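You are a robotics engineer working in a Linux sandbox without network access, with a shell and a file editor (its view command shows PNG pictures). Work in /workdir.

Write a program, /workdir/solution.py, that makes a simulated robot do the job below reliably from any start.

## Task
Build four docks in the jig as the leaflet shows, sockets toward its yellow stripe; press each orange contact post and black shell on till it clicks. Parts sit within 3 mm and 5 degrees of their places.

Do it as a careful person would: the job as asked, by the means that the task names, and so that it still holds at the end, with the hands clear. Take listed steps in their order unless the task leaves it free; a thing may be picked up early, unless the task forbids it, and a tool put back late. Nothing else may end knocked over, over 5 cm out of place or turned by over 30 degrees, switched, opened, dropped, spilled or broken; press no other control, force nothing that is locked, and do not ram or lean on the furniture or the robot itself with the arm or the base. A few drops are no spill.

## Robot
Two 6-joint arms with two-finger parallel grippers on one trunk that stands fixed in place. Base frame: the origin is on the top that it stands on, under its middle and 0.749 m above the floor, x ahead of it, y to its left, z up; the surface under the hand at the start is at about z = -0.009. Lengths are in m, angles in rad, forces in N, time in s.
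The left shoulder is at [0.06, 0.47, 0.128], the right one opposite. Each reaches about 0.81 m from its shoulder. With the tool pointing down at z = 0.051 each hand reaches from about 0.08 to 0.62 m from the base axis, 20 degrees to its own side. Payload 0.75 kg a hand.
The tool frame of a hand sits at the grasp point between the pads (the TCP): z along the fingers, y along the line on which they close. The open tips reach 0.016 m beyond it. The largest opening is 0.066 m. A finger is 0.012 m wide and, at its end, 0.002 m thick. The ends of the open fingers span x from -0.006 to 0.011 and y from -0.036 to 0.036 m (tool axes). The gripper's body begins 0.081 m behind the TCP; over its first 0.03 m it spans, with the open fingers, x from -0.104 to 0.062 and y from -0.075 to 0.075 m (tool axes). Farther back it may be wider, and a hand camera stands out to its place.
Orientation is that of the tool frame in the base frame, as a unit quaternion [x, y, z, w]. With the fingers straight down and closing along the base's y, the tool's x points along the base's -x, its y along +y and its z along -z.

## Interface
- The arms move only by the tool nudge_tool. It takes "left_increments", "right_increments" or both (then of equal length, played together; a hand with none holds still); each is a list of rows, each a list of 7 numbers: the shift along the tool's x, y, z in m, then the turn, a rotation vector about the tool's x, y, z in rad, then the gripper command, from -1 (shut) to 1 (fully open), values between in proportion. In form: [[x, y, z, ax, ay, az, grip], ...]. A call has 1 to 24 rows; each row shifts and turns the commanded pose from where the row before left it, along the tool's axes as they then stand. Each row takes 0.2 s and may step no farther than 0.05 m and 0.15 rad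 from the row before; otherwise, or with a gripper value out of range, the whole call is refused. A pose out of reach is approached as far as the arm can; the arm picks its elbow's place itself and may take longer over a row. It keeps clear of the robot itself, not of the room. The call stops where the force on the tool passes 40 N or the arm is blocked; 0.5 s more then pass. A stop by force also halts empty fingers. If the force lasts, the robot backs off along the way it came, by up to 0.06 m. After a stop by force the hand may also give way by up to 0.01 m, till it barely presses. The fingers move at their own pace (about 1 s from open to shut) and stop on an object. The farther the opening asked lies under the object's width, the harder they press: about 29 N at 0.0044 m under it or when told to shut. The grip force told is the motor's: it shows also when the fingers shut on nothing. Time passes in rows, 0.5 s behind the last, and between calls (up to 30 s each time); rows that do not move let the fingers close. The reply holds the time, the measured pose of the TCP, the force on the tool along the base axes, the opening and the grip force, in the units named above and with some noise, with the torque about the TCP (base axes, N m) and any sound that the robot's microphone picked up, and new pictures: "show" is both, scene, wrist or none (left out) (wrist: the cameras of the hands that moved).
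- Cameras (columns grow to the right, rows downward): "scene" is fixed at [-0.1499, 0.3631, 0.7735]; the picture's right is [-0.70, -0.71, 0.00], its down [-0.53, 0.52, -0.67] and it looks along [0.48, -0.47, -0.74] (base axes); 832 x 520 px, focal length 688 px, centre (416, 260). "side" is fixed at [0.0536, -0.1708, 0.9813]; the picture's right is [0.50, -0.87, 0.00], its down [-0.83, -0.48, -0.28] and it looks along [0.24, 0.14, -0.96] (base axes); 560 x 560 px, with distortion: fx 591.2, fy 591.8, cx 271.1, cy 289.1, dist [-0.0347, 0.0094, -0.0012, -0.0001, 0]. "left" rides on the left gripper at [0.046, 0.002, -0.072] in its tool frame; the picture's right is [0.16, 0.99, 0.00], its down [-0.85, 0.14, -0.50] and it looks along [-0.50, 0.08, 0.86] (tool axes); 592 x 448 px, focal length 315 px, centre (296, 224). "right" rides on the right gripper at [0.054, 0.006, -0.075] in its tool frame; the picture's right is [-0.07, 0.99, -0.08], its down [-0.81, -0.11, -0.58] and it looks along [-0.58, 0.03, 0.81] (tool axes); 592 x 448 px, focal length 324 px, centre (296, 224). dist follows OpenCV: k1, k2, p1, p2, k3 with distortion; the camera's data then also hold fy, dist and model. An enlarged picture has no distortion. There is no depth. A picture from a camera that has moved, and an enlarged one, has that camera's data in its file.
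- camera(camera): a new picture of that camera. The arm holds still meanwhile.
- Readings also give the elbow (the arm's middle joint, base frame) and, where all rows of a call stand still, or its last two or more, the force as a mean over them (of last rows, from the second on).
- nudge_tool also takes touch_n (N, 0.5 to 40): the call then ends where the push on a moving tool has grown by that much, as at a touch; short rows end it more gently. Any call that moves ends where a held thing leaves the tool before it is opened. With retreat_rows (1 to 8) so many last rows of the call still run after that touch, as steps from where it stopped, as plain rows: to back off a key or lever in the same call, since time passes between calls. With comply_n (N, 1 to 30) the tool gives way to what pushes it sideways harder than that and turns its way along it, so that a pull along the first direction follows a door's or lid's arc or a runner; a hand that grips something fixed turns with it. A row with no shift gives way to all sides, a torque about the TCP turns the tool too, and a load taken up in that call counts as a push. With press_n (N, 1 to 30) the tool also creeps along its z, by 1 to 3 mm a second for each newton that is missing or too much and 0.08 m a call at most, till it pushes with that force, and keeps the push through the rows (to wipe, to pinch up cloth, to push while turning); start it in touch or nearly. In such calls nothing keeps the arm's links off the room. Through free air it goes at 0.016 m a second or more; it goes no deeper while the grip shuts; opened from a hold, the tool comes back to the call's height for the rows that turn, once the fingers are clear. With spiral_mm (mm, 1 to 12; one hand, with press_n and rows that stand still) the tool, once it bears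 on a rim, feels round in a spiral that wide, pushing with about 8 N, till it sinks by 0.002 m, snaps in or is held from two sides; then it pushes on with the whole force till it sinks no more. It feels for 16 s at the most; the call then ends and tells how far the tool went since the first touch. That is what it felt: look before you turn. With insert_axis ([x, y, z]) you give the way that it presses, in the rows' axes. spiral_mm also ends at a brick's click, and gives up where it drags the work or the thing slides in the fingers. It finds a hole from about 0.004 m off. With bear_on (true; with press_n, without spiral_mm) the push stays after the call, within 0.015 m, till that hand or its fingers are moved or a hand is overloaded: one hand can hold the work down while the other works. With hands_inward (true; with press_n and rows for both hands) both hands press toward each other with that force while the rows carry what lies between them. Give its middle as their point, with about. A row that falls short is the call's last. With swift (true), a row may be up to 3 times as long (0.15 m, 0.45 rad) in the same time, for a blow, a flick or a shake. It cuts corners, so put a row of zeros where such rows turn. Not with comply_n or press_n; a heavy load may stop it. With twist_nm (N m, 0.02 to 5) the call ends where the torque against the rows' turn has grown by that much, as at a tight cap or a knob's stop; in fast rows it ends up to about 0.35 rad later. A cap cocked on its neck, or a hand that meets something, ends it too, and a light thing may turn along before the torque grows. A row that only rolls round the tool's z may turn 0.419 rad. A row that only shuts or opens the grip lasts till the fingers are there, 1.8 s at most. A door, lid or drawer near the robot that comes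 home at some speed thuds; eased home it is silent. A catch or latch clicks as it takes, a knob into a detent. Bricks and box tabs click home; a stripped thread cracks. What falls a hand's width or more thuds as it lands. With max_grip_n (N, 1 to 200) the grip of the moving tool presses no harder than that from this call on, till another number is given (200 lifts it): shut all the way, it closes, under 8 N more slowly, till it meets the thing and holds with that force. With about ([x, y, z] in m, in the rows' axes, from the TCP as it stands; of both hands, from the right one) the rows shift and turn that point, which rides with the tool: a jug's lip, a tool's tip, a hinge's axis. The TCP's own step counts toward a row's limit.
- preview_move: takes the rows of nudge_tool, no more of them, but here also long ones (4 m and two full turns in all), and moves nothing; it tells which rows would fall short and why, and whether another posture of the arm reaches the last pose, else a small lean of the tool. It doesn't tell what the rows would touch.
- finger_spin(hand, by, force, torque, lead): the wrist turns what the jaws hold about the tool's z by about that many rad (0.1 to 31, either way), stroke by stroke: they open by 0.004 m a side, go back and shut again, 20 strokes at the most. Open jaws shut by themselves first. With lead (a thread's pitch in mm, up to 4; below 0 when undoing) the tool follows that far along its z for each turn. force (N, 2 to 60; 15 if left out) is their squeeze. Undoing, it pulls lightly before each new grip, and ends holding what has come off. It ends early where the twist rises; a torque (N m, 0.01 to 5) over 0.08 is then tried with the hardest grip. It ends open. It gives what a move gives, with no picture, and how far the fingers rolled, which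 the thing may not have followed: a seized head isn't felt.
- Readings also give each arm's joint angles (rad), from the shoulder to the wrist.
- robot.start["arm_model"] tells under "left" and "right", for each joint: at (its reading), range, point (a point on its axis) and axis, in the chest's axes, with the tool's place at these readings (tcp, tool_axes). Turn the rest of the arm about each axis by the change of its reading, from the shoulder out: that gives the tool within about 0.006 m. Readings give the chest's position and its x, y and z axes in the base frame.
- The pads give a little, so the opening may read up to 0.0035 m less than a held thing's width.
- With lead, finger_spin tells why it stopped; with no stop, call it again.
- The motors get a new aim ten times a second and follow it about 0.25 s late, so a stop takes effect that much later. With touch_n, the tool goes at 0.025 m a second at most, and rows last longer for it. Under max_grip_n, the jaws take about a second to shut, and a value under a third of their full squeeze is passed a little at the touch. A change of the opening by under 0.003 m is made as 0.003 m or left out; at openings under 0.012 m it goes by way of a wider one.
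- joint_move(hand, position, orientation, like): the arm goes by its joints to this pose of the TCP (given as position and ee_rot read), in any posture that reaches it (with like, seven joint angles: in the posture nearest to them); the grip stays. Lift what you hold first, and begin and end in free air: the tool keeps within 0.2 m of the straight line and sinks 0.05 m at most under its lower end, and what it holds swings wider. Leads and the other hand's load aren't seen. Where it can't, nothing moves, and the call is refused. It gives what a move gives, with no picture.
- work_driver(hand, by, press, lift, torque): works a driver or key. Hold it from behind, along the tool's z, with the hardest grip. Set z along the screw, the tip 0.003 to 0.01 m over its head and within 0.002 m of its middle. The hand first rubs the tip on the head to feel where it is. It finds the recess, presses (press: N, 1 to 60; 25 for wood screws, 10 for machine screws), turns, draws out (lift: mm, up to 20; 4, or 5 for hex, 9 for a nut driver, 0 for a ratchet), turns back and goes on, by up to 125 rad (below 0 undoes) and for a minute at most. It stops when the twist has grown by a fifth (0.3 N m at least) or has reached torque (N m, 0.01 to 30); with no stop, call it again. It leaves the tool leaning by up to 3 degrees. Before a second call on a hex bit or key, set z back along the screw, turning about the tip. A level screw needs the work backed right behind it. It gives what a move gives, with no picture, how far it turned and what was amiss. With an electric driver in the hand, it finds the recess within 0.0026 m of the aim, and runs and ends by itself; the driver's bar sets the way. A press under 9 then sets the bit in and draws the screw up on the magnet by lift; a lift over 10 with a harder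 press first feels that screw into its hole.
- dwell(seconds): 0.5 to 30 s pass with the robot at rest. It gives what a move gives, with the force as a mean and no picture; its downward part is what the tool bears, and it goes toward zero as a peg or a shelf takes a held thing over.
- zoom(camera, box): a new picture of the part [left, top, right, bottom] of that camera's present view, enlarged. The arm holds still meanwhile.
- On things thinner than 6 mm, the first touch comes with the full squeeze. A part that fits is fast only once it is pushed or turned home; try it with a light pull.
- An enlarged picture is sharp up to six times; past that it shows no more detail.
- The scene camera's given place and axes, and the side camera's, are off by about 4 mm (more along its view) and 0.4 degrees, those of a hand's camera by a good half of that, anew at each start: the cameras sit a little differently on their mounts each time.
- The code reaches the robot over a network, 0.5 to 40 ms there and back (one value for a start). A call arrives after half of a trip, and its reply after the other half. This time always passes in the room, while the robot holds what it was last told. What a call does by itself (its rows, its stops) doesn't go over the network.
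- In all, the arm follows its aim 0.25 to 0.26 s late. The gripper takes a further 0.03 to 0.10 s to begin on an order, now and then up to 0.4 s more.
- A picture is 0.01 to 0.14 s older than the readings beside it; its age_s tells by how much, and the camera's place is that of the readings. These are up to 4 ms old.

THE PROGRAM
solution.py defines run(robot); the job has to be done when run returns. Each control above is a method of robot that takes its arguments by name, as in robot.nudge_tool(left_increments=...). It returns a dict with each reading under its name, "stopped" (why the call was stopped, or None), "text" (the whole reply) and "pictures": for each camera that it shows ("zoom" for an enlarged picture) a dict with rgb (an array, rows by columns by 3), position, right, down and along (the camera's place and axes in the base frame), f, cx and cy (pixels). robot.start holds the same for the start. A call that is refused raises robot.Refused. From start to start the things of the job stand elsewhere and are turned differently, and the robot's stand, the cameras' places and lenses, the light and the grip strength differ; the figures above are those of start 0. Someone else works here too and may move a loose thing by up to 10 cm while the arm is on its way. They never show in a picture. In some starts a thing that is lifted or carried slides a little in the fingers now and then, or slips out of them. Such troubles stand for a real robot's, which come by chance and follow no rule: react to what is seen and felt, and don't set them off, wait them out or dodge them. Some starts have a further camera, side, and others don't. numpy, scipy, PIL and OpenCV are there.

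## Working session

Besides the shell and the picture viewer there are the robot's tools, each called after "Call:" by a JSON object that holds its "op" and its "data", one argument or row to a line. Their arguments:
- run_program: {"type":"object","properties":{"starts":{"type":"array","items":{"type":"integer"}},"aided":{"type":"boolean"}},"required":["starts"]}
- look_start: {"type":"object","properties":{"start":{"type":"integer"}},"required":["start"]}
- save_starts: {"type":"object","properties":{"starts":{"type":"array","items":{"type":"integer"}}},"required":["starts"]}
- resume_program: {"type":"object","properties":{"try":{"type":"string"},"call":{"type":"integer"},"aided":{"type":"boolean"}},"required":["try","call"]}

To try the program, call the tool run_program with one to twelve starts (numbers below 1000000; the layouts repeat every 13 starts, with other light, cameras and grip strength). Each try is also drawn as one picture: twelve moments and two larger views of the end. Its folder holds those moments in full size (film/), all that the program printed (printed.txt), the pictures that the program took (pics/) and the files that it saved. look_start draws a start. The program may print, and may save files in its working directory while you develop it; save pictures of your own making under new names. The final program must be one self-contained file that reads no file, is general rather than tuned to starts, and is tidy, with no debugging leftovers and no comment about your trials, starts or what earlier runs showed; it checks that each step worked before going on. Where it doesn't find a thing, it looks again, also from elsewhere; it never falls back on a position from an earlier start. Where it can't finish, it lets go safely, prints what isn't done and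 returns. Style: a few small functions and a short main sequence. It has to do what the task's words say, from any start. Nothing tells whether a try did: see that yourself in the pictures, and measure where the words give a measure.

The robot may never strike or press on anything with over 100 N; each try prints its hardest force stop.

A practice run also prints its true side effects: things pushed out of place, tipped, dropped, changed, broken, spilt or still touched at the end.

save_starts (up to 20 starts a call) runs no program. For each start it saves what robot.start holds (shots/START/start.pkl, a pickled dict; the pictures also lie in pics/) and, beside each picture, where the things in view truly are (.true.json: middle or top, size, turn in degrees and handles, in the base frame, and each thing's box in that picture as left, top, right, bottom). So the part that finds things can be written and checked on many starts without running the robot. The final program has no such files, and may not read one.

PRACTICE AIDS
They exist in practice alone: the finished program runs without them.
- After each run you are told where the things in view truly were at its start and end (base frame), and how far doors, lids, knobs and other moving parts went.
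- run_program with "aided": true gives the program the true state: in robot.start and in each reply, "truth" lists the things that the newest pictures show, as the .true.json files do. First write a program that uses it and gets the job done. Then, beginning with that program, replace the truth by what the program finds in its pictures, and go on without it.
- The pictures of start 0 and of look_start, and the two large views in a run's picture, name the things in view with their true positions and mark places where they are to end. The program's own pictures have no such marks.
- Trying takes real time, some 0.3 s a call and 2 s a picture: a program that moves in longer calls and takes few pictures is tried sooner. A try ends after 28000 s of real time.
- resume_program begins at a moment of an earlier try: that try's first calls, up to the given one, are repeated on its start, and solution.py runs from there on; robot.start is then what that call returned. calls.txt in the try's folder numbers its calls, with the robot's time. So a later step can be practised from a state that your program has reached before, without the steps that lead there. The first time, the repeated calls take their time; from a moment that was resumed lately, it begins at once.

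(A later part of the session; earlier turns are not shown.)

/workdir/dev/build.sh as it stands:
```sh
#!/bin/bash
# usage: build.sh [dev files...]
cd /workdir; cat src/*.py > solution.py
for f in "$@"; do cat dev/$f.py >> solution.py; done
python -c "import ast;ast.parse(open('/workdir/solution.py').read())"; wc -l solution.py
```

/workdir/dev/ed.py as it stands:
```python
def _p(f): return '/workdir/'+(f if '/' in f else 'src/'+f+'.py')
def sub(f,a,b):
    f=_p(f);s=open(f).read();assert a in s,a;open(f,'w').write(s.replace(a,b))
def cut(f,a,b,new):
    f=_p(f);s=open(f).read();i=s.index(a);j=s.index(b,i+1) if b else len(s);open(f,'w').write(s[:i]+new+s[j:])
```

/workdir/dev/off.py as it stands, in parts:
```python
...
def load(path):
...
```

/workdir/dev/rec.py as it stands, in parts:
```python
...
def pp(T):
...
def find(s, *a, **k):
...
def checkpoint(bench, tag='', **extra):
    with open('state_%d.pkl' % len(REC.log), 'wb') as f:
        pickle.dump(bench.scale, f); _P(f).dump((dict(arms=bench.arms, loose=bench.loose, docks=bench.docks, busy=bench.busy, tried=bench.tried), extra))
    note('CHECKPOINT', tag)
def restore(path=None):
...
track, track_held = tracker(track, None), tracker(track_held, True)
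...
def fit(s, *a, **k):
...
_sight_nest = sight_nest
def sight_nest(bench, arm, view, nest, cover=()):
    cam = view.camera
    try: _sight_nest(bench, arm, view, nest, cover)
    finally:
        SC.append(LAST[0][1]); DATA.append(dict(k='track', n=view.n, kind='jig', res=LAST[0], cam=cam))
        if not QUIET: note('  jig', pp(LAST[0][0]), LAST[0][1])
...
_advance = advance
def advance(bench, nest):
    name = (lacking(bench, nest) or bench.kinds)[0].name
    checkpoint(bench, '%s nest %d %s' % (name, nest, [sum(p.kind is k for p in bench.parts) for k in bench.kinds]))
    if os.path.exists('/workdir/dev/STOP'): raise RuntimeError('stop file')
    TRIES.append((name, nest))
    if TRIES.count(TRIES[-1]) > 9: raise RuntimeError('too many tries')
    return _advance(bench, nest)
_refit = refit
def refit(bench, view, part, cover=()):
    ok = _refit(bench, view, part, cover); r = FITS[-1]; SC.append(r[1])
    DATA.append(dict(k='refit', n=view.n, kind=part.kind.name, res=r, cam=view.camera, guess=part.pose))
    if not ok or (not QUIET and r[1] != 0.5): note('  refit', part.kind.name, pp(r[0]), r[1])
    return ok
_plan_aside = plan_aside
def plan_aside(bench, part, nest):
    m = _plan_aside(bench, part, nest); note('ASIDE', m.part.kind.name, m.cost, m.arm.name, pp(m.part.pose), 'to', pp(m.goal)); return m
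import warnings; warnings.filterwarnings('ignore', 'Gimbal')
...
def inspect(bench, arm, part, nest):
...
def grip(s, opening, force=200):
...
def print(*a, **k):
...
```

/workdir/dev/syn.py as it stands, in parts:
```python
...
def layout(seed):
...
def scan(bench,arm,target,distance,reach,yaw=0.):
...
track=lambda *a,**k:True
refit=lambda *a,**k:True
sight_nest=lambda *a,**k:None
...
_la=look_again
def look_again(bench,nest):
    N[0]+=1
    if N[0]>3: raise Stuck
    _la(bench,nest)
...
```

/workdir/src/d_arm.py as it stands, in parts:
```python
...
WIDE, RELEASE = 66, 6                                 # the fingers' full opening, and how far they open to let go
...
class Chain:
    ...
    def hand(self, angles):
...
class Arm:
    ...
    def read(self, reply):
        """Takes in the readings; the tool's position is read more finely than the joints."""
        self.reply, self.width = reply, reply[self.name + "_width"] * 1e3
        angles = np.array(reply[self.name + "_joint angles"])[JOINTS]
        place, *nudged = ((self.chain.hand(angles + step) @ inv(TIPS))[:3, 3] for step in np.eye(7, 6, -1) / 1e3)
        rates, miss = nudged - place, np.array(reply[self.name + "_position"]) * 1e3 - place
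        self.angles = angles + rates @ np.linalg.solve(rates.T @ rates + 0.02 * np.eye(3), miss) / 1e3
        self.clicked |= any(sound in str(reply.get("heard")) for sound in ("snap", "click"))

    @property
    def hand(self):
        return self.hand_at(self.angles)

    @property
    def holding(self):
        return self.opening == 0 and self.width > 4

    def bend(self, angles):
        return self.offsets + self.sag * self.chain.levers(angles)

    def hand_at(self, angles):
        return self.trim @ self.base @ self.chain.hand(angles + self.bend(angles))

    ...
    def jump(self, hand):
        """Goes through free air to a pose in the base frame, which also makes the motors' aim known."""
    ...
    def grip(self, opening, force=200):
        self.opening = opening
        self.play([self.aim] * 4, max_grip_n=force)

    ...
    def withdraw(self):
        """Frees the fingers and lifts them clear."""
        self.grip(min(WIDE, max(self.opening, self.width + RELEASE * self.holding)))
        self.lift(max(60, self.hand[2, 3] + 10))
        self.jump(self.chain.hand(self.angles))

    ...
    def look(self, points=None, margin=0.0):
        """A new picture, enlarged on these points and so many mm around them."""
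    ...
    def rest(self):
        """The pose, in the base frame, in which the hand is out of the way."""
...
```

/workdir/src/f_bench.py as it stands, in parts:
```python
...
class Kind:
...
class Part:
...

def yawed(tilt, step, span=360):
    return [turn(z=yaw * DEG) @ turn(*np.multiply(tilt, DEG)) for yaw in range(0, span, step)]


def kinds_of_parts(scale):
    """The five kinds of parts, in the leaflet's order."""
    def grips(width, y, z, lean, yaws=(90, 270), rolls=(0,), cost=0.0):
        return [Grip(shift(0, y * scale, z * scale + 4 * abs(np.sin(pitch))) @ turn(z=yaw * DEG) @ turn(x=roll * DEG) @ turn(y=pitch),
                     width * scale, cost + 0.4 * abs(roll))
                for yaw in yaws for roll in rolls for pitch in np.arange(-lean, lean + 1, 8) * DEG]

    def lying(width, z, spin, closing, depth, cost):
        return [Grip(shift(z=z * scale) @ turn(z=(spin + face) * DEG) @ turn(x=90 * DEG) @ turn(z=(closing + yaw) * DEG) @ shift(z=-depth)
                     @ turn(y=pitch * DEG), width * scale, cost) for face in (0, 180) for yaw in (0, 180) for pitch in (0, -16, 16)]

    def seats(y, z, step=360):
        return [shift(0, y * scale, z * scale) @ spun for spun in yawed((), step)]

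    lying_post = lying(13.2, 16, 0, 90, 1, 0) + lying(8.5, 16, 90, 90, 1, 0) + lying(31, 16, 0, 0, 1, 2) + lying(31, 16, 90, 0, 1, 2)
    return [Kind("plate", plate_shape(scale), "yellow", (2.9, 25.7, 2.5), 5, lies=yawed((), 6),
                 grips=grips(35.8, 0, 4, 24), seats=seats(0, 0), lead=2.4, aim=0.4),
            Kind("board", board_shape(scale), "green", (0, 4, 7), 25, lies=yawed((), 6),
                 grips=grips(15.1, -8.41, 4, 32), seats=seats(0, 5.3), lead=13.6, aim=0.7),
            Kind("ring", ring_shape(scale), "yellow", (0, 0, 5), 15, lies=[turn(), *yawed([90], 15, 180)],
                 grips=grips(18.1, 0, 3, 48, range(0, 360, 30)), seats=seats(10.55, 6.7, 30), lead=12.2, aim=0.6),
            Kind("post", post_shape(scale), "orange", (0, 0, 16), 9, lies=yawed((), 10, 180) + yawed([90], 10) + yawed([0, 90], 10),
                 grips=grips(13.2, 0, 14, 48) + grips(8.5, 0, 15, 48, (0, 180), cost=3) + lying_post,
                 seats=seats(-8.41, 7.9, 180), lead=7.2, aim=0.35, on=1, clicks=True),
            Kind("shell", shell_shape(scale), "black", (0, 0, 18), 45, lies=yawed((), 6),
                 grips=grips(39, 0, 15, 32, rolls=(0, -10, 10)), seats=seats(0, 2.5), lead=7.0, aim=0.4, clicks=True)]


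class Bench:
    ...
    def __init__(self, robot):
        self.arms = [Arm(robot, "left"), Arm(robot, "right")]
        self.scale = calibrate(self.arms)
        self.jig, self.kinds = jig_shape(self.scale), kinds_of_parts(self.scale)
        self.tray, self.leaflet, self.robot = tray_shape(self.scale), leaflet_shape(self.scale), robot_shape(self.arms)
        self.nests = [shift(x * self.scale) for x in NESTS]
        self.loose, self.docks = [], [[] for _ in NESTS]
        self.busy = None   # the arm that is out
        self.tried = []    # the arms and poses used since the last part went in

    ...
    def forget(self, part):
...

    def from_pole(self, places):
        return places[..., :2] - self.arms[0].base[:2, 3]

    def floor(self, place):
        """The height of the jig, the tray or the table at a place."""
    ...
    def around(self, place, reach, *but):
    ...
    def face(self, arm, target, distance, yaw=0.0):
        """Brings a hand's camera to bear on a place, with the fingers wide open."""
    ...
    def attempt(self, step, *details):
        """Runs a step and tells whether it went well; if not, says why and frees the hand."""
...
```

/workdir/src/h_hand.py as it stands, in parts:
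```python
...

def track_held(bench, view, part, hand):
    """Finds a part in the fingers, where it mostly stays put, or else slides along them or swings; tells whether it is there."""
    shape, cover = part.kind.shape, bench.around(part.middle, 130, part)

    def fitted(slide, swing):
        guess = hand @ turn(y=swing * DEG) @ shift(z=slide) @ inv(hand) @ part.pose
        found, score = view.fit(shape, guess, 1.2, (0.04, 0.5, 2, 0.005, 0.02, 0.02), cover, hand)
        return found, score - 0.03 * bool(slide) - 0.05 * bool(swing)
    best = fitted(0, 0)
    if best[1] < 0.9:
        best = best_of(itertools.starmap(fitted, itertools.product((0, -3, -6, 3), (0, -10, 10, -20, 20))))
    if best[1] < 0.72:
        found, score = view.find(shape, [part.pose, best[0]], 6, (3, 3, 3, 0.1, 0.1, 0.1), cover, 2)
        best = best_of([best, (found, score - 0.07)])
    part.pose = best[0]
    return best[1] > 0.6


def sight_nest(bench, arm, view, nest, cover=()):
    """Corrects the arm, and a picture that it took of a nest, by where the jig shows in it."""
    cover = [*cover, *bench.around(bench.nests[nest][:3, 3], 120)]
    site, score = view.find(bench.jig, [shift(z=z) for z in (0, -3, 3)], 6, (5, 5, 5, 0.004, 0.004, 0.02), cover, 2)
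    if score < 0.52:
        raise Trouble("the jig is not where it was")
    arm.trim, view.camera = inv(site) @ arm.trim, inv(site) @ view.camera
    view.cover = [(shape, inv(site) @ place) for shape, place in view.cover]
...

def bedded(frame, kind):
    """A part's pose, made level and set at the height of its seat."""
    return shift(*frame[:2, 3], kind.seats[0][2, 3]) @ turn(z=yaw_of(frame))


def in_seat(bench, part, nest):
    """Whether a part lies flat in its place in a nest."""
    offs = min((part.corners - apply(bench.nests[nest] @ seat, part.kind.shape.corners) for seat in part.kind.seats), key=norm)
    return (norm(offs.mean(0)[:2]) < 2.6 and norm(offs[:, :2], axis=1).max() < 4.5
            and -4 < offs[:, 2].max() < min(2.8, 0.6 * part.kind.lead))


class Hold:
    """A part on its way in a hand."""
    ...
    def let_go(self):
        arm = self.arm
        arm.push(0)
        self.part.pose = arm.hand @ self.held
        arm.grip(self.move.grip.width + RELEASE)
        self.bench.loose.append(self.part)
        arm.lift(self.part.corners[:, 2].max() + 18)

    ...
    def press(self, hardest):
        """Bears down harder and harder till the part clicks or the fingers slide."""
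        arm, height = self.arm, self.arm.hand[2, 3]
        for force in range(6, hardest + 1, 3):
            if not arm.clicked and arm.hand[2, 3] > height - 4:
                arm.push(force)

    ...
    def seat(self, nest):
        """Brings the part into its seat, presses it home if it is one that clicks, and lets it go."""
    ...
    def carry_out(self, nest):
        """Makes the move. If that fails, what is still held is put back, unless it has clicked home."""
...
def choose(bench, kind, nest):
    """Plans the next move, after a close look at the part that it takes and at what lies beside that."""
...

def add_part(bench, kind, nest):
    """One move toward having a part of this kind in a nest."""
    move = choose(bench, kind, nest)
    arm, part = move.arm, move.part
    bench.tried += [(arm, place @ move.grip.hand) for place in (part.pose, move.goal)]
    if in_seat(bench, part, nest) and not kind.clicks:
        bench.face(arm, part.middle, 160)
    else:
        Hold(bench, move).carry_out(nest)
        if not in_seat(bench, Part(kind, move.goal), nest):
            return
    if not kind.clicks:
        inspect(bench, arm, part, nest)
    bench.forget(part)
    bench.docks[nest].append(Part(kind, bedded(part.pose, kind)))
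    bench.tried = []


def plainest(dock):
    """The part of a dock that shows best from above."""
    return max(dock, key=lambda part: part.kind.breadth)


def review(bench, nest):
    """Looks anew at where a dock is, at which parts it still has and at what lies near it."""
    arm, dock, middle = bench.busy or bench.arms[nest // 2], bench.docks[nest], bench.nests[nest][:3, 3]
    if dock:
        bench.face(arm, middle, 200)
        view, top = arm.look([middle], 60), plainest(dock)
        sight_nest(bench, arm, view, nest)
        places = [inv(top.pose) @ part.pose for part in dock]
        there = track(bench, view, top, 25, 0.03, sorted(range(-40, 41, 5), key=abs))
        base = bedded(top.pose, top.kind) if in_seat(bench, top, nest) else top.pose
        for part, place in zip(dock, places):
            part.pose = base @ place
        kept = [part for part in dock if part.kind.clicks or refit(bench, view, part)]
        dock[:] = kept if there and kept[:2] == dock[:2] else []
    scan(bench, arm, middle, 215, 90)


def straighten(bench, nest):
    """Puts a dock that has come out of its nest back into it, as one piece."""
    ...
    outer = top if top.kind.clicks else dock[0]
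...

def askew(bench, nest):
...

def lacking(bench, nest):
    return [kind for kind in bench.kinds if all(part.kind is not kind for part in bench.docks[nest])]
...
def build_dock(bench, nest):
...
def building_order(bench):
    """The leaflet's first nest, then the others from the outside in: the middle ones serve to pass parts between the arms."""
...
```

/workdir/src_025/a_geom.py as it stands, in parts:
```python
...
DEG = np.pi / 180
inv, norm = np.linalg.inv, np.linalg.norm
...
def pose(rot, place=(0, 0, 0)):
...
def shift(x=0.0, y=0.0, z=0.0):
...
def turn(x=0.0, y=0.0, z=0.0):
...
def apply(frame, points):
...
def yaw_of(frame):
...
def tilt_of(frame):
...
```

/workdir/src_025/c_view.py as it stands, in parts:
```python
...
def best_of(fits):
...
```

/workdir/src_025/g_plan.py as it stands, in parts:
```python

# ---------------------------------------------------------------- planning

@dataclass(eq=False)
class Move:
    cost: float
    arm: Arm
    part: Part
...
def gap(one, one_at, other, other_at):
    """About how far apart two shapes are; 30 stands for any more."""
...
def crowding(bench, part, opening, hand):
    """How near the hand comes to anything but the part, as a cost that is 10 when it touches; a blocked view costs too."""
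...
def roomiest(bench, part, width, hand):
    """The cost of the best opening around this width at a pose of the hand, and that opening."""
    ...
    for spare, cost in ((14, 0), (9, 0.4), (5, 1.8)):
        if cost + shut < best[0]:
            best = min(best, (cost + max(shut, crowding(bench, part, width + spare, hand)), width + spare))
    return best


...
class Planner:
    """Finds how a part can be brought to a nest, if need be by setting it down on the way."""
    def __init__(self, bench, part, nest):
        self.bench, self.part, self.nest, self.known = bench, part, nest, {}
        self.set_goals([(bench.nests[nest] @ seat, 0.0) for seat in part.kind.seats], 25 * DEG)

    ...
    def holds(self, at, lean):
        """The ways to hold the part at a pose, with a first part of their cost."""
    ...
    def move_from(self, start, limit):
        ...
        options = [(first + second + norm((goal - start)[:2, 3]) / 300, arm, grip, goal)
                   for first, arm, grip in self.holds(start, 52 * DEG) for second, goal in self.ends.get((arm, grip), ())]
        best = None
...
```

```bash
cd /workdir/dev && cat > x5.py <<'E'
import pickle,re,numpy as np
np.set_printoptions(precision=2,suppress=True,linewidth=200)
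R=[o for o in pickle.load(open('/tmp/x3.pkl','rb')) if o[2]=='shell'];A=[]
for o in R:
    d=np.zeros(3);k=0
    for l in open('/workdir/runs/%s/notes.txt'%o[0].replace('/','_start')):
        m=re.match(r'\[(\d+)\] +push (\d+) F\(.*\) \[(\S+) (\S+) (\S+)\|',l)
        if m and o[1]<int(m[1])<o[1]+9: d+=[float(x) for x in m.groups()[2:]];k=max(k,int(m[2]))
    A.append((o[4]-o[3],o[3],*o[5][1:4],*o[6][1:4],*d[1:],k,o[7],o[8],o[9]))
A=np.array(A);i=np.argsort(A[:,6]-A[:,3]);print('gain score | now y z roll | free y z roll | dy dz force yaw lean looks')
for j in [*i[:4],*i[-12:]]: print(R[j][0],R[j][1],A[j])
print('rest',A[i[4:-12]].mean(0),'\n',A[i[4:-12]].std(0))
E
python x5.py
```

```text
gain score | now y z roll | free y z roll | dy dz force yaw lean looks
026/45 648 [  0.01   0.93   0.05   1.63  -0.02   0.01   1.6   -0.05  -0.64  -0.89  15.   -89.91   0.61   8.  ]
026/26 811 [  0.     0.9    0.68   1.2    0.21   0.67   1.19   0.21  -0.81  -1.14  15.   -90.15   0.22   6.  ]
026/28 919 [  0.     0.93   0.71   1.66   0.11   0.71   1.66   0.11  -1.23  -1.27  12.   -90.04   0.11   7.  ]
026/48 490 [ -0.     0.96   0.62   0.61   0.04   0.63   0.61   0.05  -0.6   -0.6   15.   -90.21   1.03   9.  ]
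025/32 396 [ -0.     0.86   0.08   0.78   0.27   0.37   0.99   0.48  -0.86  -0.35  18.   -90.29   0.21   7.  ]
026/45 1182 [ -0.01   0.93   0.12   1.16   0.21   0.45   1.41   0.47  -0.19  -0.49  15.   -90.4    0.43   6.  ]
025/31 834 [  0.03   0.88  -0.45   1.19   0.03   0.06   1.48   0.56  -0.47  -0.99  12.   -90.03   1.03   9.  ]
026/33 609 [  0.03   0.88  -0.48   1.09  -0.06   0.3    1.68   0.59  -0.79  -1.1   15.   -89.98   0.59   6.  ]
025/32 646 [  0.06   0.82  -0.15   1.08   0.32   0.73   1.67   1.12  -0.37  -0.98  12.   -89.88   1.02   8.  ]
026/28 1217 [ 0.1   0.85  0.23  2.5  -1.27 -1.13  3.26 -3.52  2.98 -0.79 21.   90.18 25.39  7.  ]
026/37 558 [  0.06   0.76   0.55  -0.41   1.31   1.65   0.46   2.26  -0.07   0.01   0.   -89.71   4.68  12.  ]
025/34 1055 [  0.11   0.78   0.25   3.08   0.13   1.42   4.07   1.21  -1.98  -3.07  12.   -89.3    0.95  11.  ]
025/32 872 [  0.1    0.77   0.03   0.94  -0.2    1.31   2.05   0.95  -0.97  -0.55  12.   -89.79   1.1    6.  ]
025/32 1158 [  0.12   0.75  -0.8    0.24   0.33   0.52   1.4    1.52  -1.54  -1.33  15.   -89.45   0.93   8.  ]
025/29 372 [  0.09   0.8   -0.34  -0.04   0.     1.24   1.31   1.27  -0.31  -0.18   6.   -89.92   1.78  14.  ]
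025/29 1286 [  0.1    0.77   0.92   2.85  -0.07   2.72   4.42   1.25  -0.23  -1.77  21.   -89.49   1.41   7.  ]
rest [ -0.     0.92   0.4    1.33   0.15   0.46   1.37   0.19  -0.48  -0.88  13.38 -86.24   2.57   7.29] 
 [ 0.    0.03  0.5   0.35  0.21  0.5   0.35  0.26  0.46  0.33  3.24 25.76  5.28  1.22]
```

```bash
cd /workdir/dev && cat > e.py <<'E'
from ed import *
cut('h_hand','def track_held','def sight_nest','''def track_held(bench, view, part, hand):
    """Finds a part in the fingers, where it mostly stays put, or else sinks, rises or swings; tells whether it is there."""
    shape, cover = part.kind.shape, bench.around(part.middle, 130, part)

    def fitted(slide, swing):
        pivot = hand @ turn(y=np.arctan2(hand[2, 0], hand[2, 2])) if slide else hand
        guess = pivot @ turn(y=swing * DEG) @ shift(z=slide) @ inv(pivot) @ part.pose
        found, score = view.fit(shape, guess, 1.2, (0.04, 0.5, 2, 0.005, 0.02, 0.02), cover, pivot)
        return found, score - 0.03 * bool(slide) - 0.05 * bool(swing)

    def freed(guess):
        found, score = view.fit(shape, guess, 1.2, (2, 2, 3, 0.1, 0.1, 0.1), cover, hand)
        return found, score - 2 / shape.radius   # the smaller the part, the less one picture tells of its distance
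    best = fitted(0, 0)
    if best[1] < 0.9:
        slipped = best_of(itertools.starmap(fitted, itertools.product((0, -3, -6, 3), (0, -10, 10, -20, 20))))
        best = best_of([slipped, freed(slipped[0]), freed(best[0])])
    if best[1] < 0.72:
        found, score = view.find(shape, [part.pose, best[0]], 6, (3, 3, 3, 0.1, 0.1, 0.1), cover, 2)
        best = best_of([best, (found, score - 0.07)])
    part.pose = best[0]
    return best[1] > 0.6


''')
sub('h_hand','arm.grip(self.move.grip.width + RELEASE)','arm.grip(max(self.move.grip.width, arm.width + 1) + RELEASE)')
sub('h_hand','''till the part clicks or the fingers slide."""''','''till the part clicks, the fingers slide, or the force is more than a click needs."""''')
sub('h_hand','if not arm.clicked and arm.hand[2, 3] > height - 4:','if not arm.clicked and arm.hand[2, 3] > height - 4 and arm.force < 33:')
sub('d_arm','''    @property
    def holding''','''    @property
    def force(self):
        return norm(self.reply[self.name + "_wrist_force"])

    @property
    def holding''')
sub('f_bench','''        self.busy = None   # the arm that is out
        self.tried = []    # the arms''','''        self.clicks = set()   # the nests and kinds of the parts that were heard to click
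        self.busy = None      # the arm that is out
        self.tried = []       # the arms''')
sub('f_bench','''    def from_pole(''','''    def enrol(self, part, nest):
        """Counts a part as one of a dock."""
        self.forget(part)
        self.docks[nest].append(Part(part.kind, bedded(part.pose, part.kind)))
        self.tried = []

    def loose_in(self, nest):
        return [part for part in self.loose if (abs(part.corners - self.nests[nest][:3, 3])[:, :2] < (23, 33)).all(1).any()]

    def lacking(self, nest):
        return [kind for kind in self.kinds if all(part.kind is not kind for part in self.docks[nest])]

    def from_pole(''')
cut('h_hand','def bedded','def in_seat','')
sub('f_bench','def yawed(','''def bedded(frame, kind):
    """A part's pose, made level and set at the height of its seat."""
    return shift(*frame[:2, 3], kind.seats[0][2, 3]) @ turn(z=yaw_of(frame))


def yawed(''')
cut('h_hand','def add_part','def plainest','''def add_part(bench, kind, nest):
    """One move toward having a part of this kind in a nest."""
    move = choose(bench, kind, nest)
    bench.tried += [(move.arm, place @ move.grip.hand) for place in (move.part.pose, move.goal)]
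    Hold(bench, move).carry_out(nest)
    if in_seat(bench, Part(kind, move.goal), nest):
        if kind.clicks:
            bench.clicks.add((nest, kind))
        else:
            inspect(bench, move.arm, move.part, nest)
        bench.enrol(move.part, nest)


def accept_part(bench, part, nest):
    """Takes a close look at a part that was found in its seat, and leaves it there."""
    arm = bench.busy or bench.arms[nest // 2]
    bench.face(arm, part.middle, 160)
    inspect(bench, arm, part, nest)
    bench.enrol(part, nest)


''')
cut('h_hand','def review','def straighten','''def recheck(bench, arm, nest):
    """Looks at where a dock is and at which parts it still has."""
    dock, middle = bench.docks[nest], bench.nests[nest][:3, 3]
    view, top = arm.look([middle], 60), plainest(dock)
    sight_nest(bench, arm, view, nest)
    places = [inv(top.pose) @ part.pose for part in dock]
    there = track(bench, view, top, 25, 0.03, sorted(range(-40, 41, 5), key=abs))
    base = bedded(top.pose, top.kind) if in_seat(bench, top, nest) else top.pose
    for part, place in zip(dock, places):
        part.pose = base @ place
    kept = [part for part in dock if part.kind.clicks or refit(bench, view, part)]
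    dock[:] = kept if there and kept[:2] == dock[:2] else []


def review(bench, nest):
    """Looks anew at a nest and at what lies near it. A dock that is hidden by its loose shell is taken to be as it was."""
    arm, middle = bench.busy or bench.arms[nest // 2], bench.nests[nest][:3, 3]
    scan(bench, arm, middle, 215, 90)
    if bench.docks[nest] and not any([part.kind] == bench.lacking(nest) == bench.kinds[-1:] for part in bench.loose_in(nest)):
        for part in bench.loose_in(nest):
            bench.forget(part)
        recheck(bench, arm, nest)
        scan(bench, arm, middle, 215, 90)


''')
cut('h_hand','def lacking','def look_again','''def advance(bench, nest):
    """The next step for a nest: counts a part that is in it, clears it of a stray one, straightens its dock, or adds to that."""
    wanted = None if askew(bench, nest) else bench.lacking(nest)[0]
    seated = [part for part in bench.loose_in(nest) if part.kind is wanted and in_seat(bench, part, nest)]
    strays = [part for part in bench.loose_in(nest) if part.kind is not wanted]
    if seated and (not wanted.clicks or (nest, wanted) in bench.clicks):
        accept_part(bench, seated[0], nest)
    elif strays:
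        Hold(bench, plan_aside(bench, max(strays, key=lambda part: part.middle[2]), nest)).carry_out(nest)
    elif wanted:
        add_part(bench, wanted, nest)
    else:
        straighten(bench, nest)


''')
sub('h_hand','lacking(bench, nest)','bench.lacking(nest)')
sub('dev/rec.py','lacking(bench, nest)','bench.lacking(nest)')
E
python e.py; cat > x6.py <<'E'
import sys; a=sys.argv; 
src=open('syn.py').read().split("if __name__")[0]; exec(src)
b=layout(int(a[1]))
ps=[p for p in b.loose if p.kind.name=='post' and tilt_of(p.pose)>1]; b.loose=ps
for p in ps:
    P=Planner(b,p,2); print(pp(p.pose))
    L=sorted(((c+roomiest(b,p,g.width,p.pose@g.hand)[0],c,arm.name,g.width,pp(g.hand)) for c,arm,g in P.holds(p.pose,52*DEG)))
    for l in L[:4]: print('  ','%.1f %.1f %s %.0f %s'%l)
E
python x6.py 61
```

```text
(13.8 69.2 -10.0 | 90.0 0.0 69.7)
   44.9 3.6 right 33 (-0.0 -1.0 16.9 | -90.0 0.0 -16.0)
   79.9 4.1 right 33 (-0.0 -1.0 16.9 | 90.0 0.0 164.0)
   182.1 2.5 right 33 (-0.0 -1.0 16.9 | -90.0 0.0 0.0)
   182.6 3.0 left 33 (-0.0 -1.0 16.9 | -90.0 0.0 0.0)
(42.2 93.8 -10.0 | 90.0 0.0 30.2)
   7.8 2.2 right 14 (-0.0 -1.0 16.9 | -180.0 74.0 -90.0)
   8.1 2.4 right 14 (-0.0 -1.0 16.9 | 180.0 -74.0 90.0)
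   8.1 3.4 right 33 (-0.0 -1.0 16.9 | -90.0 0.0 -16.0)
   8.1 0.5 right 14 (-0.0 -1.0 16.9 | -90.0 90.0 0.0)
```

```bash
cd /workdir/dev && python - <<'E'
from ed import *
sub('f_bench','for pitch in (0, -16, 16)]','for pitch in range(-32, 33, 16)]')
E
python x6.py 61; python syn.py "[61,0]"; python w6.py '02[56]*'
```

```text
(13.8 69.2 -10.0 | 90.0 0.0 69.7)
   30.3 5.5 right 33 (-0.0 -1.0 16.9 | 90.0 0.0 148.0)
   44.9 3.6 right 33 (-0.0 -1.0 16.9 | -90.0 0.0 -16.0)
   46.6 5.1 right 33 (-0.0 -1.0 16.9 | -90.0 0.0 -32.0)
   79.9 4.1 right 33 (-0.0 -1.0 16.9 | 90.0 0.0 164.0)
(42.2 93.8 -10.0 | 90.0 0.0 30.2)
   7.8 2.2 right 14 (-0.0 -1.0 16.9 | -180.0 74.0 -90.0)
   8.1 2.4 right 14 (-0.0 -1.0 16.9 | 180.0 -74.0 90.0)
   8.1 3.4 right 33 (-0.0 -1.0 16.9 | -90.0 0.0 -16.0)
   8.1 0.5 right 14 (-0.0 -1.0 16.9 | -90.0 90.0 0.0)
seed 61 OK (256.5 5.5 18.2 | 0.0 0.0 -85.1) moves 26 worst ['12 post', '23 post', '42 post'] cpu 56
seed 0 OK (193.7 -70.1 15.1 | 0.0 0.0 -104.5) moves 24 worst ['16 post', '16 shell', '28 post'] cpu 51
025/29:318 shell first0 ok1 0.72 (stay 0.72) [ 0.  -0.  -0.2 -0.   0.1 -0. ]
025/29:321 shell first0 ok1 0.73 (stay 0.73) [ 0.   0.  -0.  -0.1 -0.1  0.1]
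025/29:643 shell first1 ok1 0.90 (stay 0.79) [ 1.5 -0.5 -2.3 -0.3 -0.9  0.2]
025/29:651 shell first0 ok1 0.87 (stay 0.76) [-1.5  0.4  2.4  0.3  0.8 -0.1]
025/29:829 post first0 ok1 0.97 (stay 0.77) [ 1.4 -0.2 -2.  -1.5 -8.3  0.6]
025/29:936 shell first1 ok1 0.82 (stay 0.73) [ 1.5 -0.5 -2.1 -0.2 -0.8 -0. ]
025/29:946 shell first0 ok1 0.88 (stay 0.75) [-1.6  0.4  2.6  0.1  1.1 -0.1]
025/29:983 plate first1 ok1 0.86 (stay 0.66) [ 0.2 -1.3  1.9  5.7 -0.   0.2]
025/29:1267 shell first1 ok1 0.81 (stay 0.67) [ 2.1 -0.5 -2.4 -0.3 -1.1 -0.1]
025/29:1280 shell first0 ok1 0.87 (stay 0.76) [-1.7 -0.2  1.8 -0.3  1.5  0.4]
025/31:860 plate first1 ok1 0.91 (stay 0.59) [ 0.5 -1.3  2.3  4.8 -0.2 -0.2]
025/31:957 ring first0 ok1 0.97 (stay 0.45) [-1.   0.   4.2  0.9 23.1 -1.8]
025/32:374 shell first1 ok1 0.72 (stay 0.62) [ 0.9 -0.2 -2.2  0.5  0.6 -0.6]
025/32:462 board first1 ok1 0.89 (stay 0.73) [ 1.  -0.1 -0.2  0.5 -0.5 -0.3]
025/32:821 post first1 ok1 0.86 (stay 0.72) [ 1.5 -0.1 -2.   0.3  0.8 -0.7]
025/32:854 shell first1 ok1 0.84 (stay 0.67) [ 1.3 -0.3 -1.8 -0.  -0.6 -0. ]
025/32:864 shell first0 ok1 0.87 (stay 0.75) [-1.1  0.4  2.3  0.2  0.4  0.2]
025/32:1104 post first0 ok1 0.74 (stay 0.74) [ 0.   0.1  0.1  0.1 -0.3 -0.3]
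025/32:1129 shell first1 ok1 0.83 (stay 0.68) [ 1.3 -0.3 -2.  -0.2 -0.7 -0.1]
025/32:1142 shell first0 ok1 0.86 (stay 0.71) [-1.2  0.3  2.5  0.2  0.2  0. ]
025/34:219 ring first0 ok0 0.45 (stay 0.45) [-0.   0.1 -0.8  0.  -0.4 -0. ]
025/34:223 ring first0 ok0 0.38 (stay 0.38) [-0.   0.1  0.3  0.   0.1  0.2]
025/34:617 board first0 ok1 0.93 (stay 0.68) [ 0.2 -0.1  0.7 -0.5 -9.9 -1.2]
025/35:620 board first1 ok1 0.94 (stay 0.76) [ 1.1 -0.1 -0.5  0.1 -0.   0.2]
025/35:960 post first0 ok1 0.92 (stay 0.68) [ 0.6 -2.7 -3.4  6.6  8.5 -0. ]
025/36:333 shell first0 ok1 0.95 (stay 0.82) [-1.1  0.3  3.5  0.   0.4 -0. ]
026/26:325 shell first1 ok1 0.82 (stay 0.71) [ 1.6 -0.2 -2.6 -0.1 -1.   0. ]
026/26:338 shell first0 ok1 0.89 (stay 0.81) [-1.7  0.1  2.7  0.   0.9  0. ]
026/26:525 shell first1 ok1 0.84 (stay 0.72) [ 1.7 -0.1 -2.5 -0.1 -1.  -0.1]
026/26:535 shell first0 ok1 0.90 (stay 0.81) [-1.5  0.   2.8 -0.   0.8 -0.1]
026/26:793 shell first1 ok1 0.84 (stay 0.65) [ 1.6 -0.1 -2.2 -0.1 -0.7  0.1]
026/26:805 shell first0 ok1 0.90 (stay 0.83) [-1.4  0.1  2.4 -0.   0.7 -0. ]
026/26:958 post first1 ok1 0.80 (stay 0.13) [ 4.7 -1.   2.6  1.4 -0.8 -0.4]
026/26:1016 post first1 ok1 0.92 (stay 0.81) [ 1.5 -0.2 -4.8  0.2 20.  -0.2]
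026/28:717 board first1 ok1 0.93 (stay 0.85) [ 1.  -0.2 -0.2 -0.2  0.   0.5]
026/28:1083 post first0 ok1 0.86 (stay 0.78) [-0.   0.  -0.3  0.2  7.5 -0.2]
026/28:1203 shell first0 ok1 0.83 (stay 0.61) [ 4.  -0.1 -7.3 -0.  -1.2  1.7]
026/30:134 plate first1 ok1 0.93 (stay 0.60) [ 0.5  1.3  1.4 -6.4 -0.   0.9]
026/30:528 shell first1 ok1 0.82 (stay 0.66) [ 1.4 -0.  -2.3  0.1 -0.6 -0.1]
026/30:539 shell first0 ok1 0.94 (stay 0.79) [-1.1 -0.1  2.6 -0.1  0.9 -0. ]
026/30:572 plate first1 ok1 0.93 (stay 0.72) [ 0.5  1.3  0.5 -4.  -0.1  0.1]
026/30:746 shell first1 ok1 0.85 (stay 0.69) [ 1.3  0.1 -1.9  0.2 -0.7 -0.1]
026/30:755 shell first0 ok1 0.93 (stay 0.84) [-1.  -0.2  2.3 -0.1  0.7 -0. ]
026/33:299 shell first1 ok1 0.89 (stay 0.73) [ 1.4  0.  -2.1  0.  -0.6 -0. ]
026/33:438 board first1 ok1 0.94 (stay 0.70) [ 1.7 -0.  -0.3 -0.3 -0.6  0.3]
026/33:1280 shell first1 ok1 0.91 (stay 0.80) [ 1.2 -0.  -2.1 -0.  -0.6  0. ]
026/33:1293 shell first0 ok1 0.92 (stay 0.85) [-1.1  0.1  1.2  0.5  1.2  0.4]
026/37:530 shell first1 ok1 0.81 (stay 0.67) [ 2.  -0.5 -2.9 -0.1 -1.  -0. ]
026/37:542 shell first0 ok1 0.90 (stay 0.79) [-1.7 -0.2  1.8 -0.1  1.7  0.2]
026/37:619 plate first1 ok1 0.95 (stay 0.64) [ 0.7  1.3  0.6 -5.1 -0.2 -0. ]
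026/42:538 shell first1 ok1 0.92 (stay 0.78) [ 1.5 -0.1 -2.4  0.1 -0.8  0.3]
026/42:546 shell first0 ok1 0.94 (stay 0.87) [-1.4  0.1  2.6  0.1  0.8 -0.1]
026/42:665 ring first1 ok1 0.89 (stay 0.68) [-1.  -0.   2.2  0.5  0.4 -0.8]
026/42:804 shell first1 ok1 0.87 (stay 0.71) [ 1.  -0.2 -2.7 -0.3  0.2  0.5]
026/42:1027 post first0 ok1 0.98 (stay 0.76) [-1.4  0.  -1.2 -0.1  0.1 -0.2]
026/42:1120 shell first1 ok1 0.91 (stay 0.70) [ 1.9 -0.2 -2.6 -0.3 -0.8  0. ]
026/42:1131 shell first0 ok1 0.92 (stay 0.87) [-1.3  0.1  2.4  0.1  0.7 -0.1]
026/45:854 shell first1 ok1 0.87 (stay 0.68) [ 2.  -0.3 -3.2 -0.1 -1.1 -0.6]
026/45:864 shell first0 ok1 0.95 (stay 0.85) [-1.8  0.4  3.3  0.3  1.2  0.1]
026/45:1161 shell first1 ok1 0.87 (stay 0.78) [ 1.6 -0.3 -2.8 -0.5 -1.3  0. ]
026/45:1174 shell first0 ok1 0.95 (stay 0.79) [-1.8  0.4  3.1  0.3  1.   0.1]
026/48:129 plate first1 ok1 0.93 (stay 0.70) [-0.6 -1.1  0.6  4.6 -0.  -0.1]
026/48:782 plate first1 ok1 0.92 (stay 0.81) [ 0.3 -1.2  1.5  4.5  0.2  0.1]
2070 old swings 12 new 13
plate [0.79 0.84 0.91]
board [0.83 0.88 0.93]
ring [0.38 0.81 0.89]
post [0.74 0.82 0.91]
shell [0.72 0.79 0.89]
```

```bash
cd /workdir/dev && ls ../runs/026_start28/state_1[01]*; python - <<'E'
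from ed import *
sub('dev/rec.py','tried=bench.tried)','tried=bench.tried, clicks=bench.clicks)')
E
echo /workdir/runs/026_start28/$(ls ../runs/026_start28 | grep 'state_11' | sort | tail -1) > resume.txt; cat resume.txt
cat > mr2.py <<'E'
def set_up(robot):
    b = restore()[0]
    b.loose = []; a = b.busy = b.arms[1]; a.aim = a.angles; a.opening = 0; b.arms[0].trim = a.trim = np.eye(4)
    b.arms[0].jump(b.arms[0].rest())
    a.withdraw(); b.attempt(look_again, 1)
    return b
E
./build.sh rec mr2
```

```text
../runs/026_start28/state_1004.pkl
../runs/026_start28/state_1060.pkl
../runs/026_start28/state_1091.pkl
../runs/026_start28/state_1122.pkl
../runs/026_start28/state_1178.pkl
/workdir/runs/026_start28/state_1178.pkl
1720 solution.py
```

Call:
{"op": "resume_program", "data": {
  "try": "026_start28",
  "call": 1240
}}

```text
start 28: the program ran to its end; ended at 2735 s after 113 calls; force stops 1, the hardest at 40 N; side effects: none; picture: runs/027_start28/film.png
truly, at the start (base frame, m): base plate middle [0.288, 0.128, 0.012], turned -174.0 degrees; circuit board middle [0.423, 0.042, 0.014], turned -84.0 degrees; ring weight middle [0.342, 0.093, 0.009], turned 4.0 degrees; base plate middle [0.266, 0.221, 0.012], turned 64.0 degrees; circuit board middle [0.43, -0.025, 0.014], turned -84.0 degrees; ring weight middle [0.351, 0.058, 0.006], turned 129.0 degrees; base plate middle [0.369, 0.146, 0.012], turned -59.0 degrees; circuit board middle [0.438, -0.092, 0.014], turned -84.0 degrees; ring weight middle [0.361, -0.002, 0.01], turned -84.0 degrees; base plate middle [0.395, 0.221, 0.012], turned -16.0 degrees; circuit board middle [0.445, -0.159, 0.014], turned -84.0 degrees; ring weight middle [0.366, -0.045, 0.01], turned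 -84.0 degrees; contact post middle [0.353, -0.083, 0.007], turned -174.0 degrees; dock shell middle [0.334, -0.285, 0.023], turned -101.0 degrees; contact post middle [0.364, -0.137, 0.018], turned 91.0 degrees; dock shell middle [0.3, -0.358, 0.023], turned -57.0 degrees
truly, at the end (base frame, m): base plate middle [0.296, -0.178, 0.025], turned -84.0 degrees; circuit board middle [0.274, 0.029, 0.026], turned -85.0 degrees; ring weight middle [0.297, -0.108, 0.026], turned -3.0 degrees; base plate middle [0.28, -0.041, 0.025], turned -84.0 degrees; circuit board middle [0.288, -0.109, 0.026], turned -84.0 degrees; ring weight middle [0.284, 0.03, 0.026], turned 74.0 degrees; base plate middle [0.273, 0.029, 0.025], turned -84.0 degrees; circuit board middle [0.281, -0.041, 0.026], turned -83.0 degrees; ring weight middle [0.291, -0.039, 0.026], turned -53.0 degrees; base plate middle [0.288, -0.11, 0.025], turned -84.0 degrees; circuit board middle [0.297, -0.178, 0.026], turned -83.0 degrees; ring weight middle [0.306, -0.176, 0.026], turned -151.0 degrees; contact post middle [0.272, -0.042, 0.04], turned 97.0 degrees; dock shell middle [0.296, -0.178, 0.039], turned -84.0 degrees; contact post middle [0.265, 0.028, 0.04], turned 97.0 degrees; dock shell middle [0.28, -0.041, 0.039], turned -84.0 degrees
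Dock 1 is done.
Dock 2 is done.
Dock 3 is done.
Dock 4 is done.
calls 113 real 219 in robot 196 cpu 24 MB [173, 133]
```

```bash
cd /workdir/dev && cat > e.py <<'E'
from ed import *
sub('f_bench','''45, lies=yawed((), 6),
                 grips=grips(39, 0, 15, 32, rolls=(0, -10, 10)), seats=seats(0, 2.5), lead=7.0, aim=0.4, clicks=True)]''',
'''45, lies=yawed((), 6) + toppled_shell,
                 grips=grips(39, 0, 15, 48, rolls=(0, -10, 10)) + grips(59, 0, 22, 52, (0, 180), cost=8),
                 seats=seats(0, 2.5), lead=7.0, aim=0.4, clicks=True)]''')
sub('f_bench','''    return [Kind("plate"''','''    toppled_shell = [lie for tilt in ([0, 100], [0, -100], [95], [-95]) for lie in yawed(tilt, 8)]
    return [Kind("plate"''')
sub('g_plan','''        if cost + shut < best[0]:
            best = min(best, (cost + max(shut, crowding(bench, part, width + spare, hand)), width + spare))
''','''        if cost + shut < best[0]:
            opening = min(WIDE, width + spare)
            best = min(best, (cost + max(shut, crowding(bench, part, opening, hand)), opening))
''')
sub('g_plan','52 * DEG','MOST_LEAN')
sub('g_plan','25 * DEG','SEATING_LEAN')
sub('g_plan','''planning

@dataclass''','''planning

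SEATING_LEAN, MOST_LEAN = 25 * DEG, 54 * DEG   # how far a hand may lean at a seat, and elsewhere


@dataclass''')
sub('d_arm','''        self.opening = opening
        self.play''','''        self.opening = min(opening, WIDE)
        self.play''')
sub('d_arm','self.grip(min(WIDE, max(self.opening, self.width + RELEASE * self.holding)))','self.grip(max(self.opening, self.width + RELEASE * self.holding))')
E
python e.py; cat > x7.py <<'E'
src=open('syn.py').read().split("if __name__")[0]; exec(src)
for seed in eval(sys.argv[1]):
    b=layout(seed); g=np.random.default_rng(seed); K=b.kinds; nest=building_order(b)[seed%4]
    for n in building_order(b)[:seed%4+1]:
        for k in K:
            b.forget([p for p in b.loose if p.kind is k][0])
            if n!=nest or k is not K[4]: b.docks[n].append(Part(k,b.nests[n]@k.seats[0]))
    side=seed%3
    while True:
        x,y=g.uniform(-130,250),g.uniform(-90,130);T=turn(z=g.uniform(0,6.3))@(turn(y=99.6*DEG) if side else turn(x=95*DEG));c=apply(T,K[4].shape.corners)
        p=Part(K[4],shift(x-c[:,0].mean(),y-c[:,1].mean(),b.floor((x,y))-c[:,2].min()+2.5)@T)
        if all(gap(p.kind.shape,p.pose,*t)>-2 for t in b.around(p.middle,90)+b.fixtures): break
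    b.loose=[q for q in b.loose if q.kind is not K[4]]+[p];ALL=list(b.loose);COST=[];N=[3];t=time.process_time();at=pp(p.pose)
    try: build_dock(b,nest)
    except Stuck: pass
    print(seed,'side' if side else 'end',len(b.docks[nest])==5,at,[round(c[0]) for c in COST],'cpu %.0f'%(time.process_time()-t),flush=True)
E
python x7.py "range(0,12)" > /tmp/o1 & python x7.py "range(12,24)" > /tmp/o2; wait; cat /tmp/o1 /tmp/o2
```

```text
0 end True (105.2 -5.9 34.3 | 95.0 0.0 14.8) [14, 5] cpu 7
Setback: no shell can be brought to nest 4.
1 side False (-96.4 83.3 10.3 | 180.0 80.4 14.3) [] cpu 7
2 side True (-93.7 66.6 23.9 | 180.0 80.4 83.0) [33, 4] cpu 7
3 end True (81.5 -92.3 14.0 | 95.0 -0.0 156.3) [26, 5] cpu 12
4 side True (-57.3 68.4 24.3 | 180.0 80.4 74.4) [33, 4] cpu 7
Setback: no shell can be brought to nest 4.
5 side False (126.2 76.0 10.7 | 180.0 80.4 -97.9) [] cpu 6
6 end True (-83.4 -75.7 35.6 | 95.0 0.0 179.5) [18, 5] cpu 12
Setback: no shell can be brought to nest 3.
7 side False (101.4 132.7 10.8 | -180.0 80.4 100.0) [] cpu 6
8 side True (17.9 -24.9 24.3 | -180.0 80.4 -141.4) [31, 4] cpu 7
9 end True (217.3 -47.8 21.1 | 95.0 0.0 -142.3) [15, 4] cpu 7
10 side True (220.0 -23.6 10.4 | 180.0 80.4 119.0) [32, 6] cpu 7
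Setback: no shell can be brought to nest 2.
11 side False (194.1 61.2 10.5 | 180.0 80.4 5.0) [] cpu 6
Setback: no shell can be brought to nest 1.
12 end False (-87.8 -10.3 34.8 | 95.0 -0.0 83.2) [] cpu 10
13 side True (187.4 120.8 10.6 | 180.0 80.4 112.7) [31, 4] cpu 8
Setback: no shell can be brought to nest 2.
14 side False (111.2 -104.6 4.5 | 180.0 80.4 -124.5) [] cpu 6
15 end True (262.5 97.2 21.0 | 95.0 0.0 -55.4) [16, 5] cpu 7
16 side True (65.1 -10.9 24.8 | -180.0 80.4 -146.0) [31, 5] cpu 7
17 side True (29.9 -57.8 24.3 | -180.0 80.4 -40.7) [36, 4] cpu 7
Setback: no shell can be brought to nest 3.
18 end False (-88.0 99.9 20.4 | 95.0 0.0 -156.4) [] cpu 12
Setback: no shell can be brought to nest 2.
19 side False (35.3 88.6 10.7 | 180.0 80.4 -81.1) [] cpu 7
20 side True (-40.6 -7.2 24.5 | 180.0 80.4 -136.1) [31, 4] cpu 7
21 end True (191.8 37.5 20.3 | 95.0 0.0 -103.8) [15, 4] cpu 7
22 side True (-10.8 -60.5 23.9 | -180.0 80.4 -148.0) [37, 4] cpu 7
Setback: no shell can be brought to nest 2.
23 side False (-37.9 72.1 24.2 | -180.0 80.4 95.9) [] cpu 6
```

```bash
cd /workdir/dev && python - <<'E'
from ed import *
sub('f_bench','(0, 180), cost=8)','(0, 180), cost=3)')
E
python x7.py "[1,5,7,11]" > /tmp/o1 & python x7.py "[12,14,18,19,23]" > /tmp/o2; wait; cat /tmp/o1 /tmp/o2; cat w4.py
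```

```text
Setback: no shell can be brought to nest 4.
1 side False (-96.4 83.3 10.3 | 180.0 80.4 14.3) [] cpu 9
Setback: no shell can be brought to nest 4.
5 side False (126.2 76.0 10.7 | 180.0 80.4 -97.9) [] cpu 9
Setback: no shell can be brought to nest 3.
7 side False (101.4 132.7 10.8 | -180.0 80.4 100.0) [] cpu 9
Setback: no shell can be brought to nest 2.
11 side False (194.1 61.2 10.5 | 180.0 80.4 5.0) [] cpu 9
Setback: no shell can be brought to nest 1.
12 end False (-87.8 -10.3 34.8 | 95.0 -0.0 83.2) [] cpu 9
Setback: no shell can be brought to nest 2.
14 side False (111.2 -104.6 4.5 | 180.0 80.4 -124.5) [] cpu 8
Setback: no shell can be brought to nest 3.
18 end False (-88.0 99.9 20.4 | 95.0 0.0 -156.4) [] cpu 11
Setback: no shell can be brought to nest 2.
19 side False (35.3 88.6 10.7 | 180.0 80.4 -81.1) [] cpu 10
Setback: no shell can be brought to nest 2.
23 side False (-37.9 72.1 24.2 | -180.0 80.4 95.9) [] cpu 9
from off import *
import warnings;warnings.simplefilter('ignore')
from multiprocessing import Pool
def job(r):
    r=Run(r);b=load(states(r.dir.split('/')[-1])[0]);K={k.name:k for k in b.kinds};out=[];F=[]
    _f=View.find
    def f(s,*a,**k): F.append(_f(s,*a,**k));return F[-1]
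    View.find=f
    for d in r.of('identify'):
        v=r.view(d['n']);b.docks=[[]];b.loose=[Part(K[k],T) for k,T in d['parts']];F.clear()
        class A: look=lambda *a:v
        t=time.process_time();p=identify(b,A,K[d['kind']],d['place']);t=time.process_time()-t
        tl=lambda T:norm(between(T,flattened(T)))/DEG
        out.append((r.name,d['n'],d['kind'],d['ok'],p is not None,tl(d['res'][0]),tl(p.pose) if p else -1,d['res'][1],[round(x[1],2) for x in F],t,norm(p.middle-apply(d['res'][0],p.kind.shape.middle)) if p else 0,p and p.pose))
    View.find=_f
    return out
cv2.setNumThreads(1)
R=sum(Pool(2).map(job,sorted(glob.glob('/workdir/runs/'+sys.argv[1]))),[]);pickle.dump(R,open('/tmp/w4.pkl','wb'))
for o in R:
    if o[3]!=o[4] or (o[4] and (o[6]>1 or (o[5]>5 and o[2]!='ring') or max(o[8])<.82)): print('%s %d %s ok %d>%d tilt %.0f>%.0f %.2f>%s t%.1f d%.1f'%(*o[:8],' '.join(map(str,o[8])),*o[9:11]))
print(len(R),np.mean([o[9] for o in R]),'rings untilted',sum(o[2]=='ring' and o[5]>5 and o[6]<1 for o in R))
```

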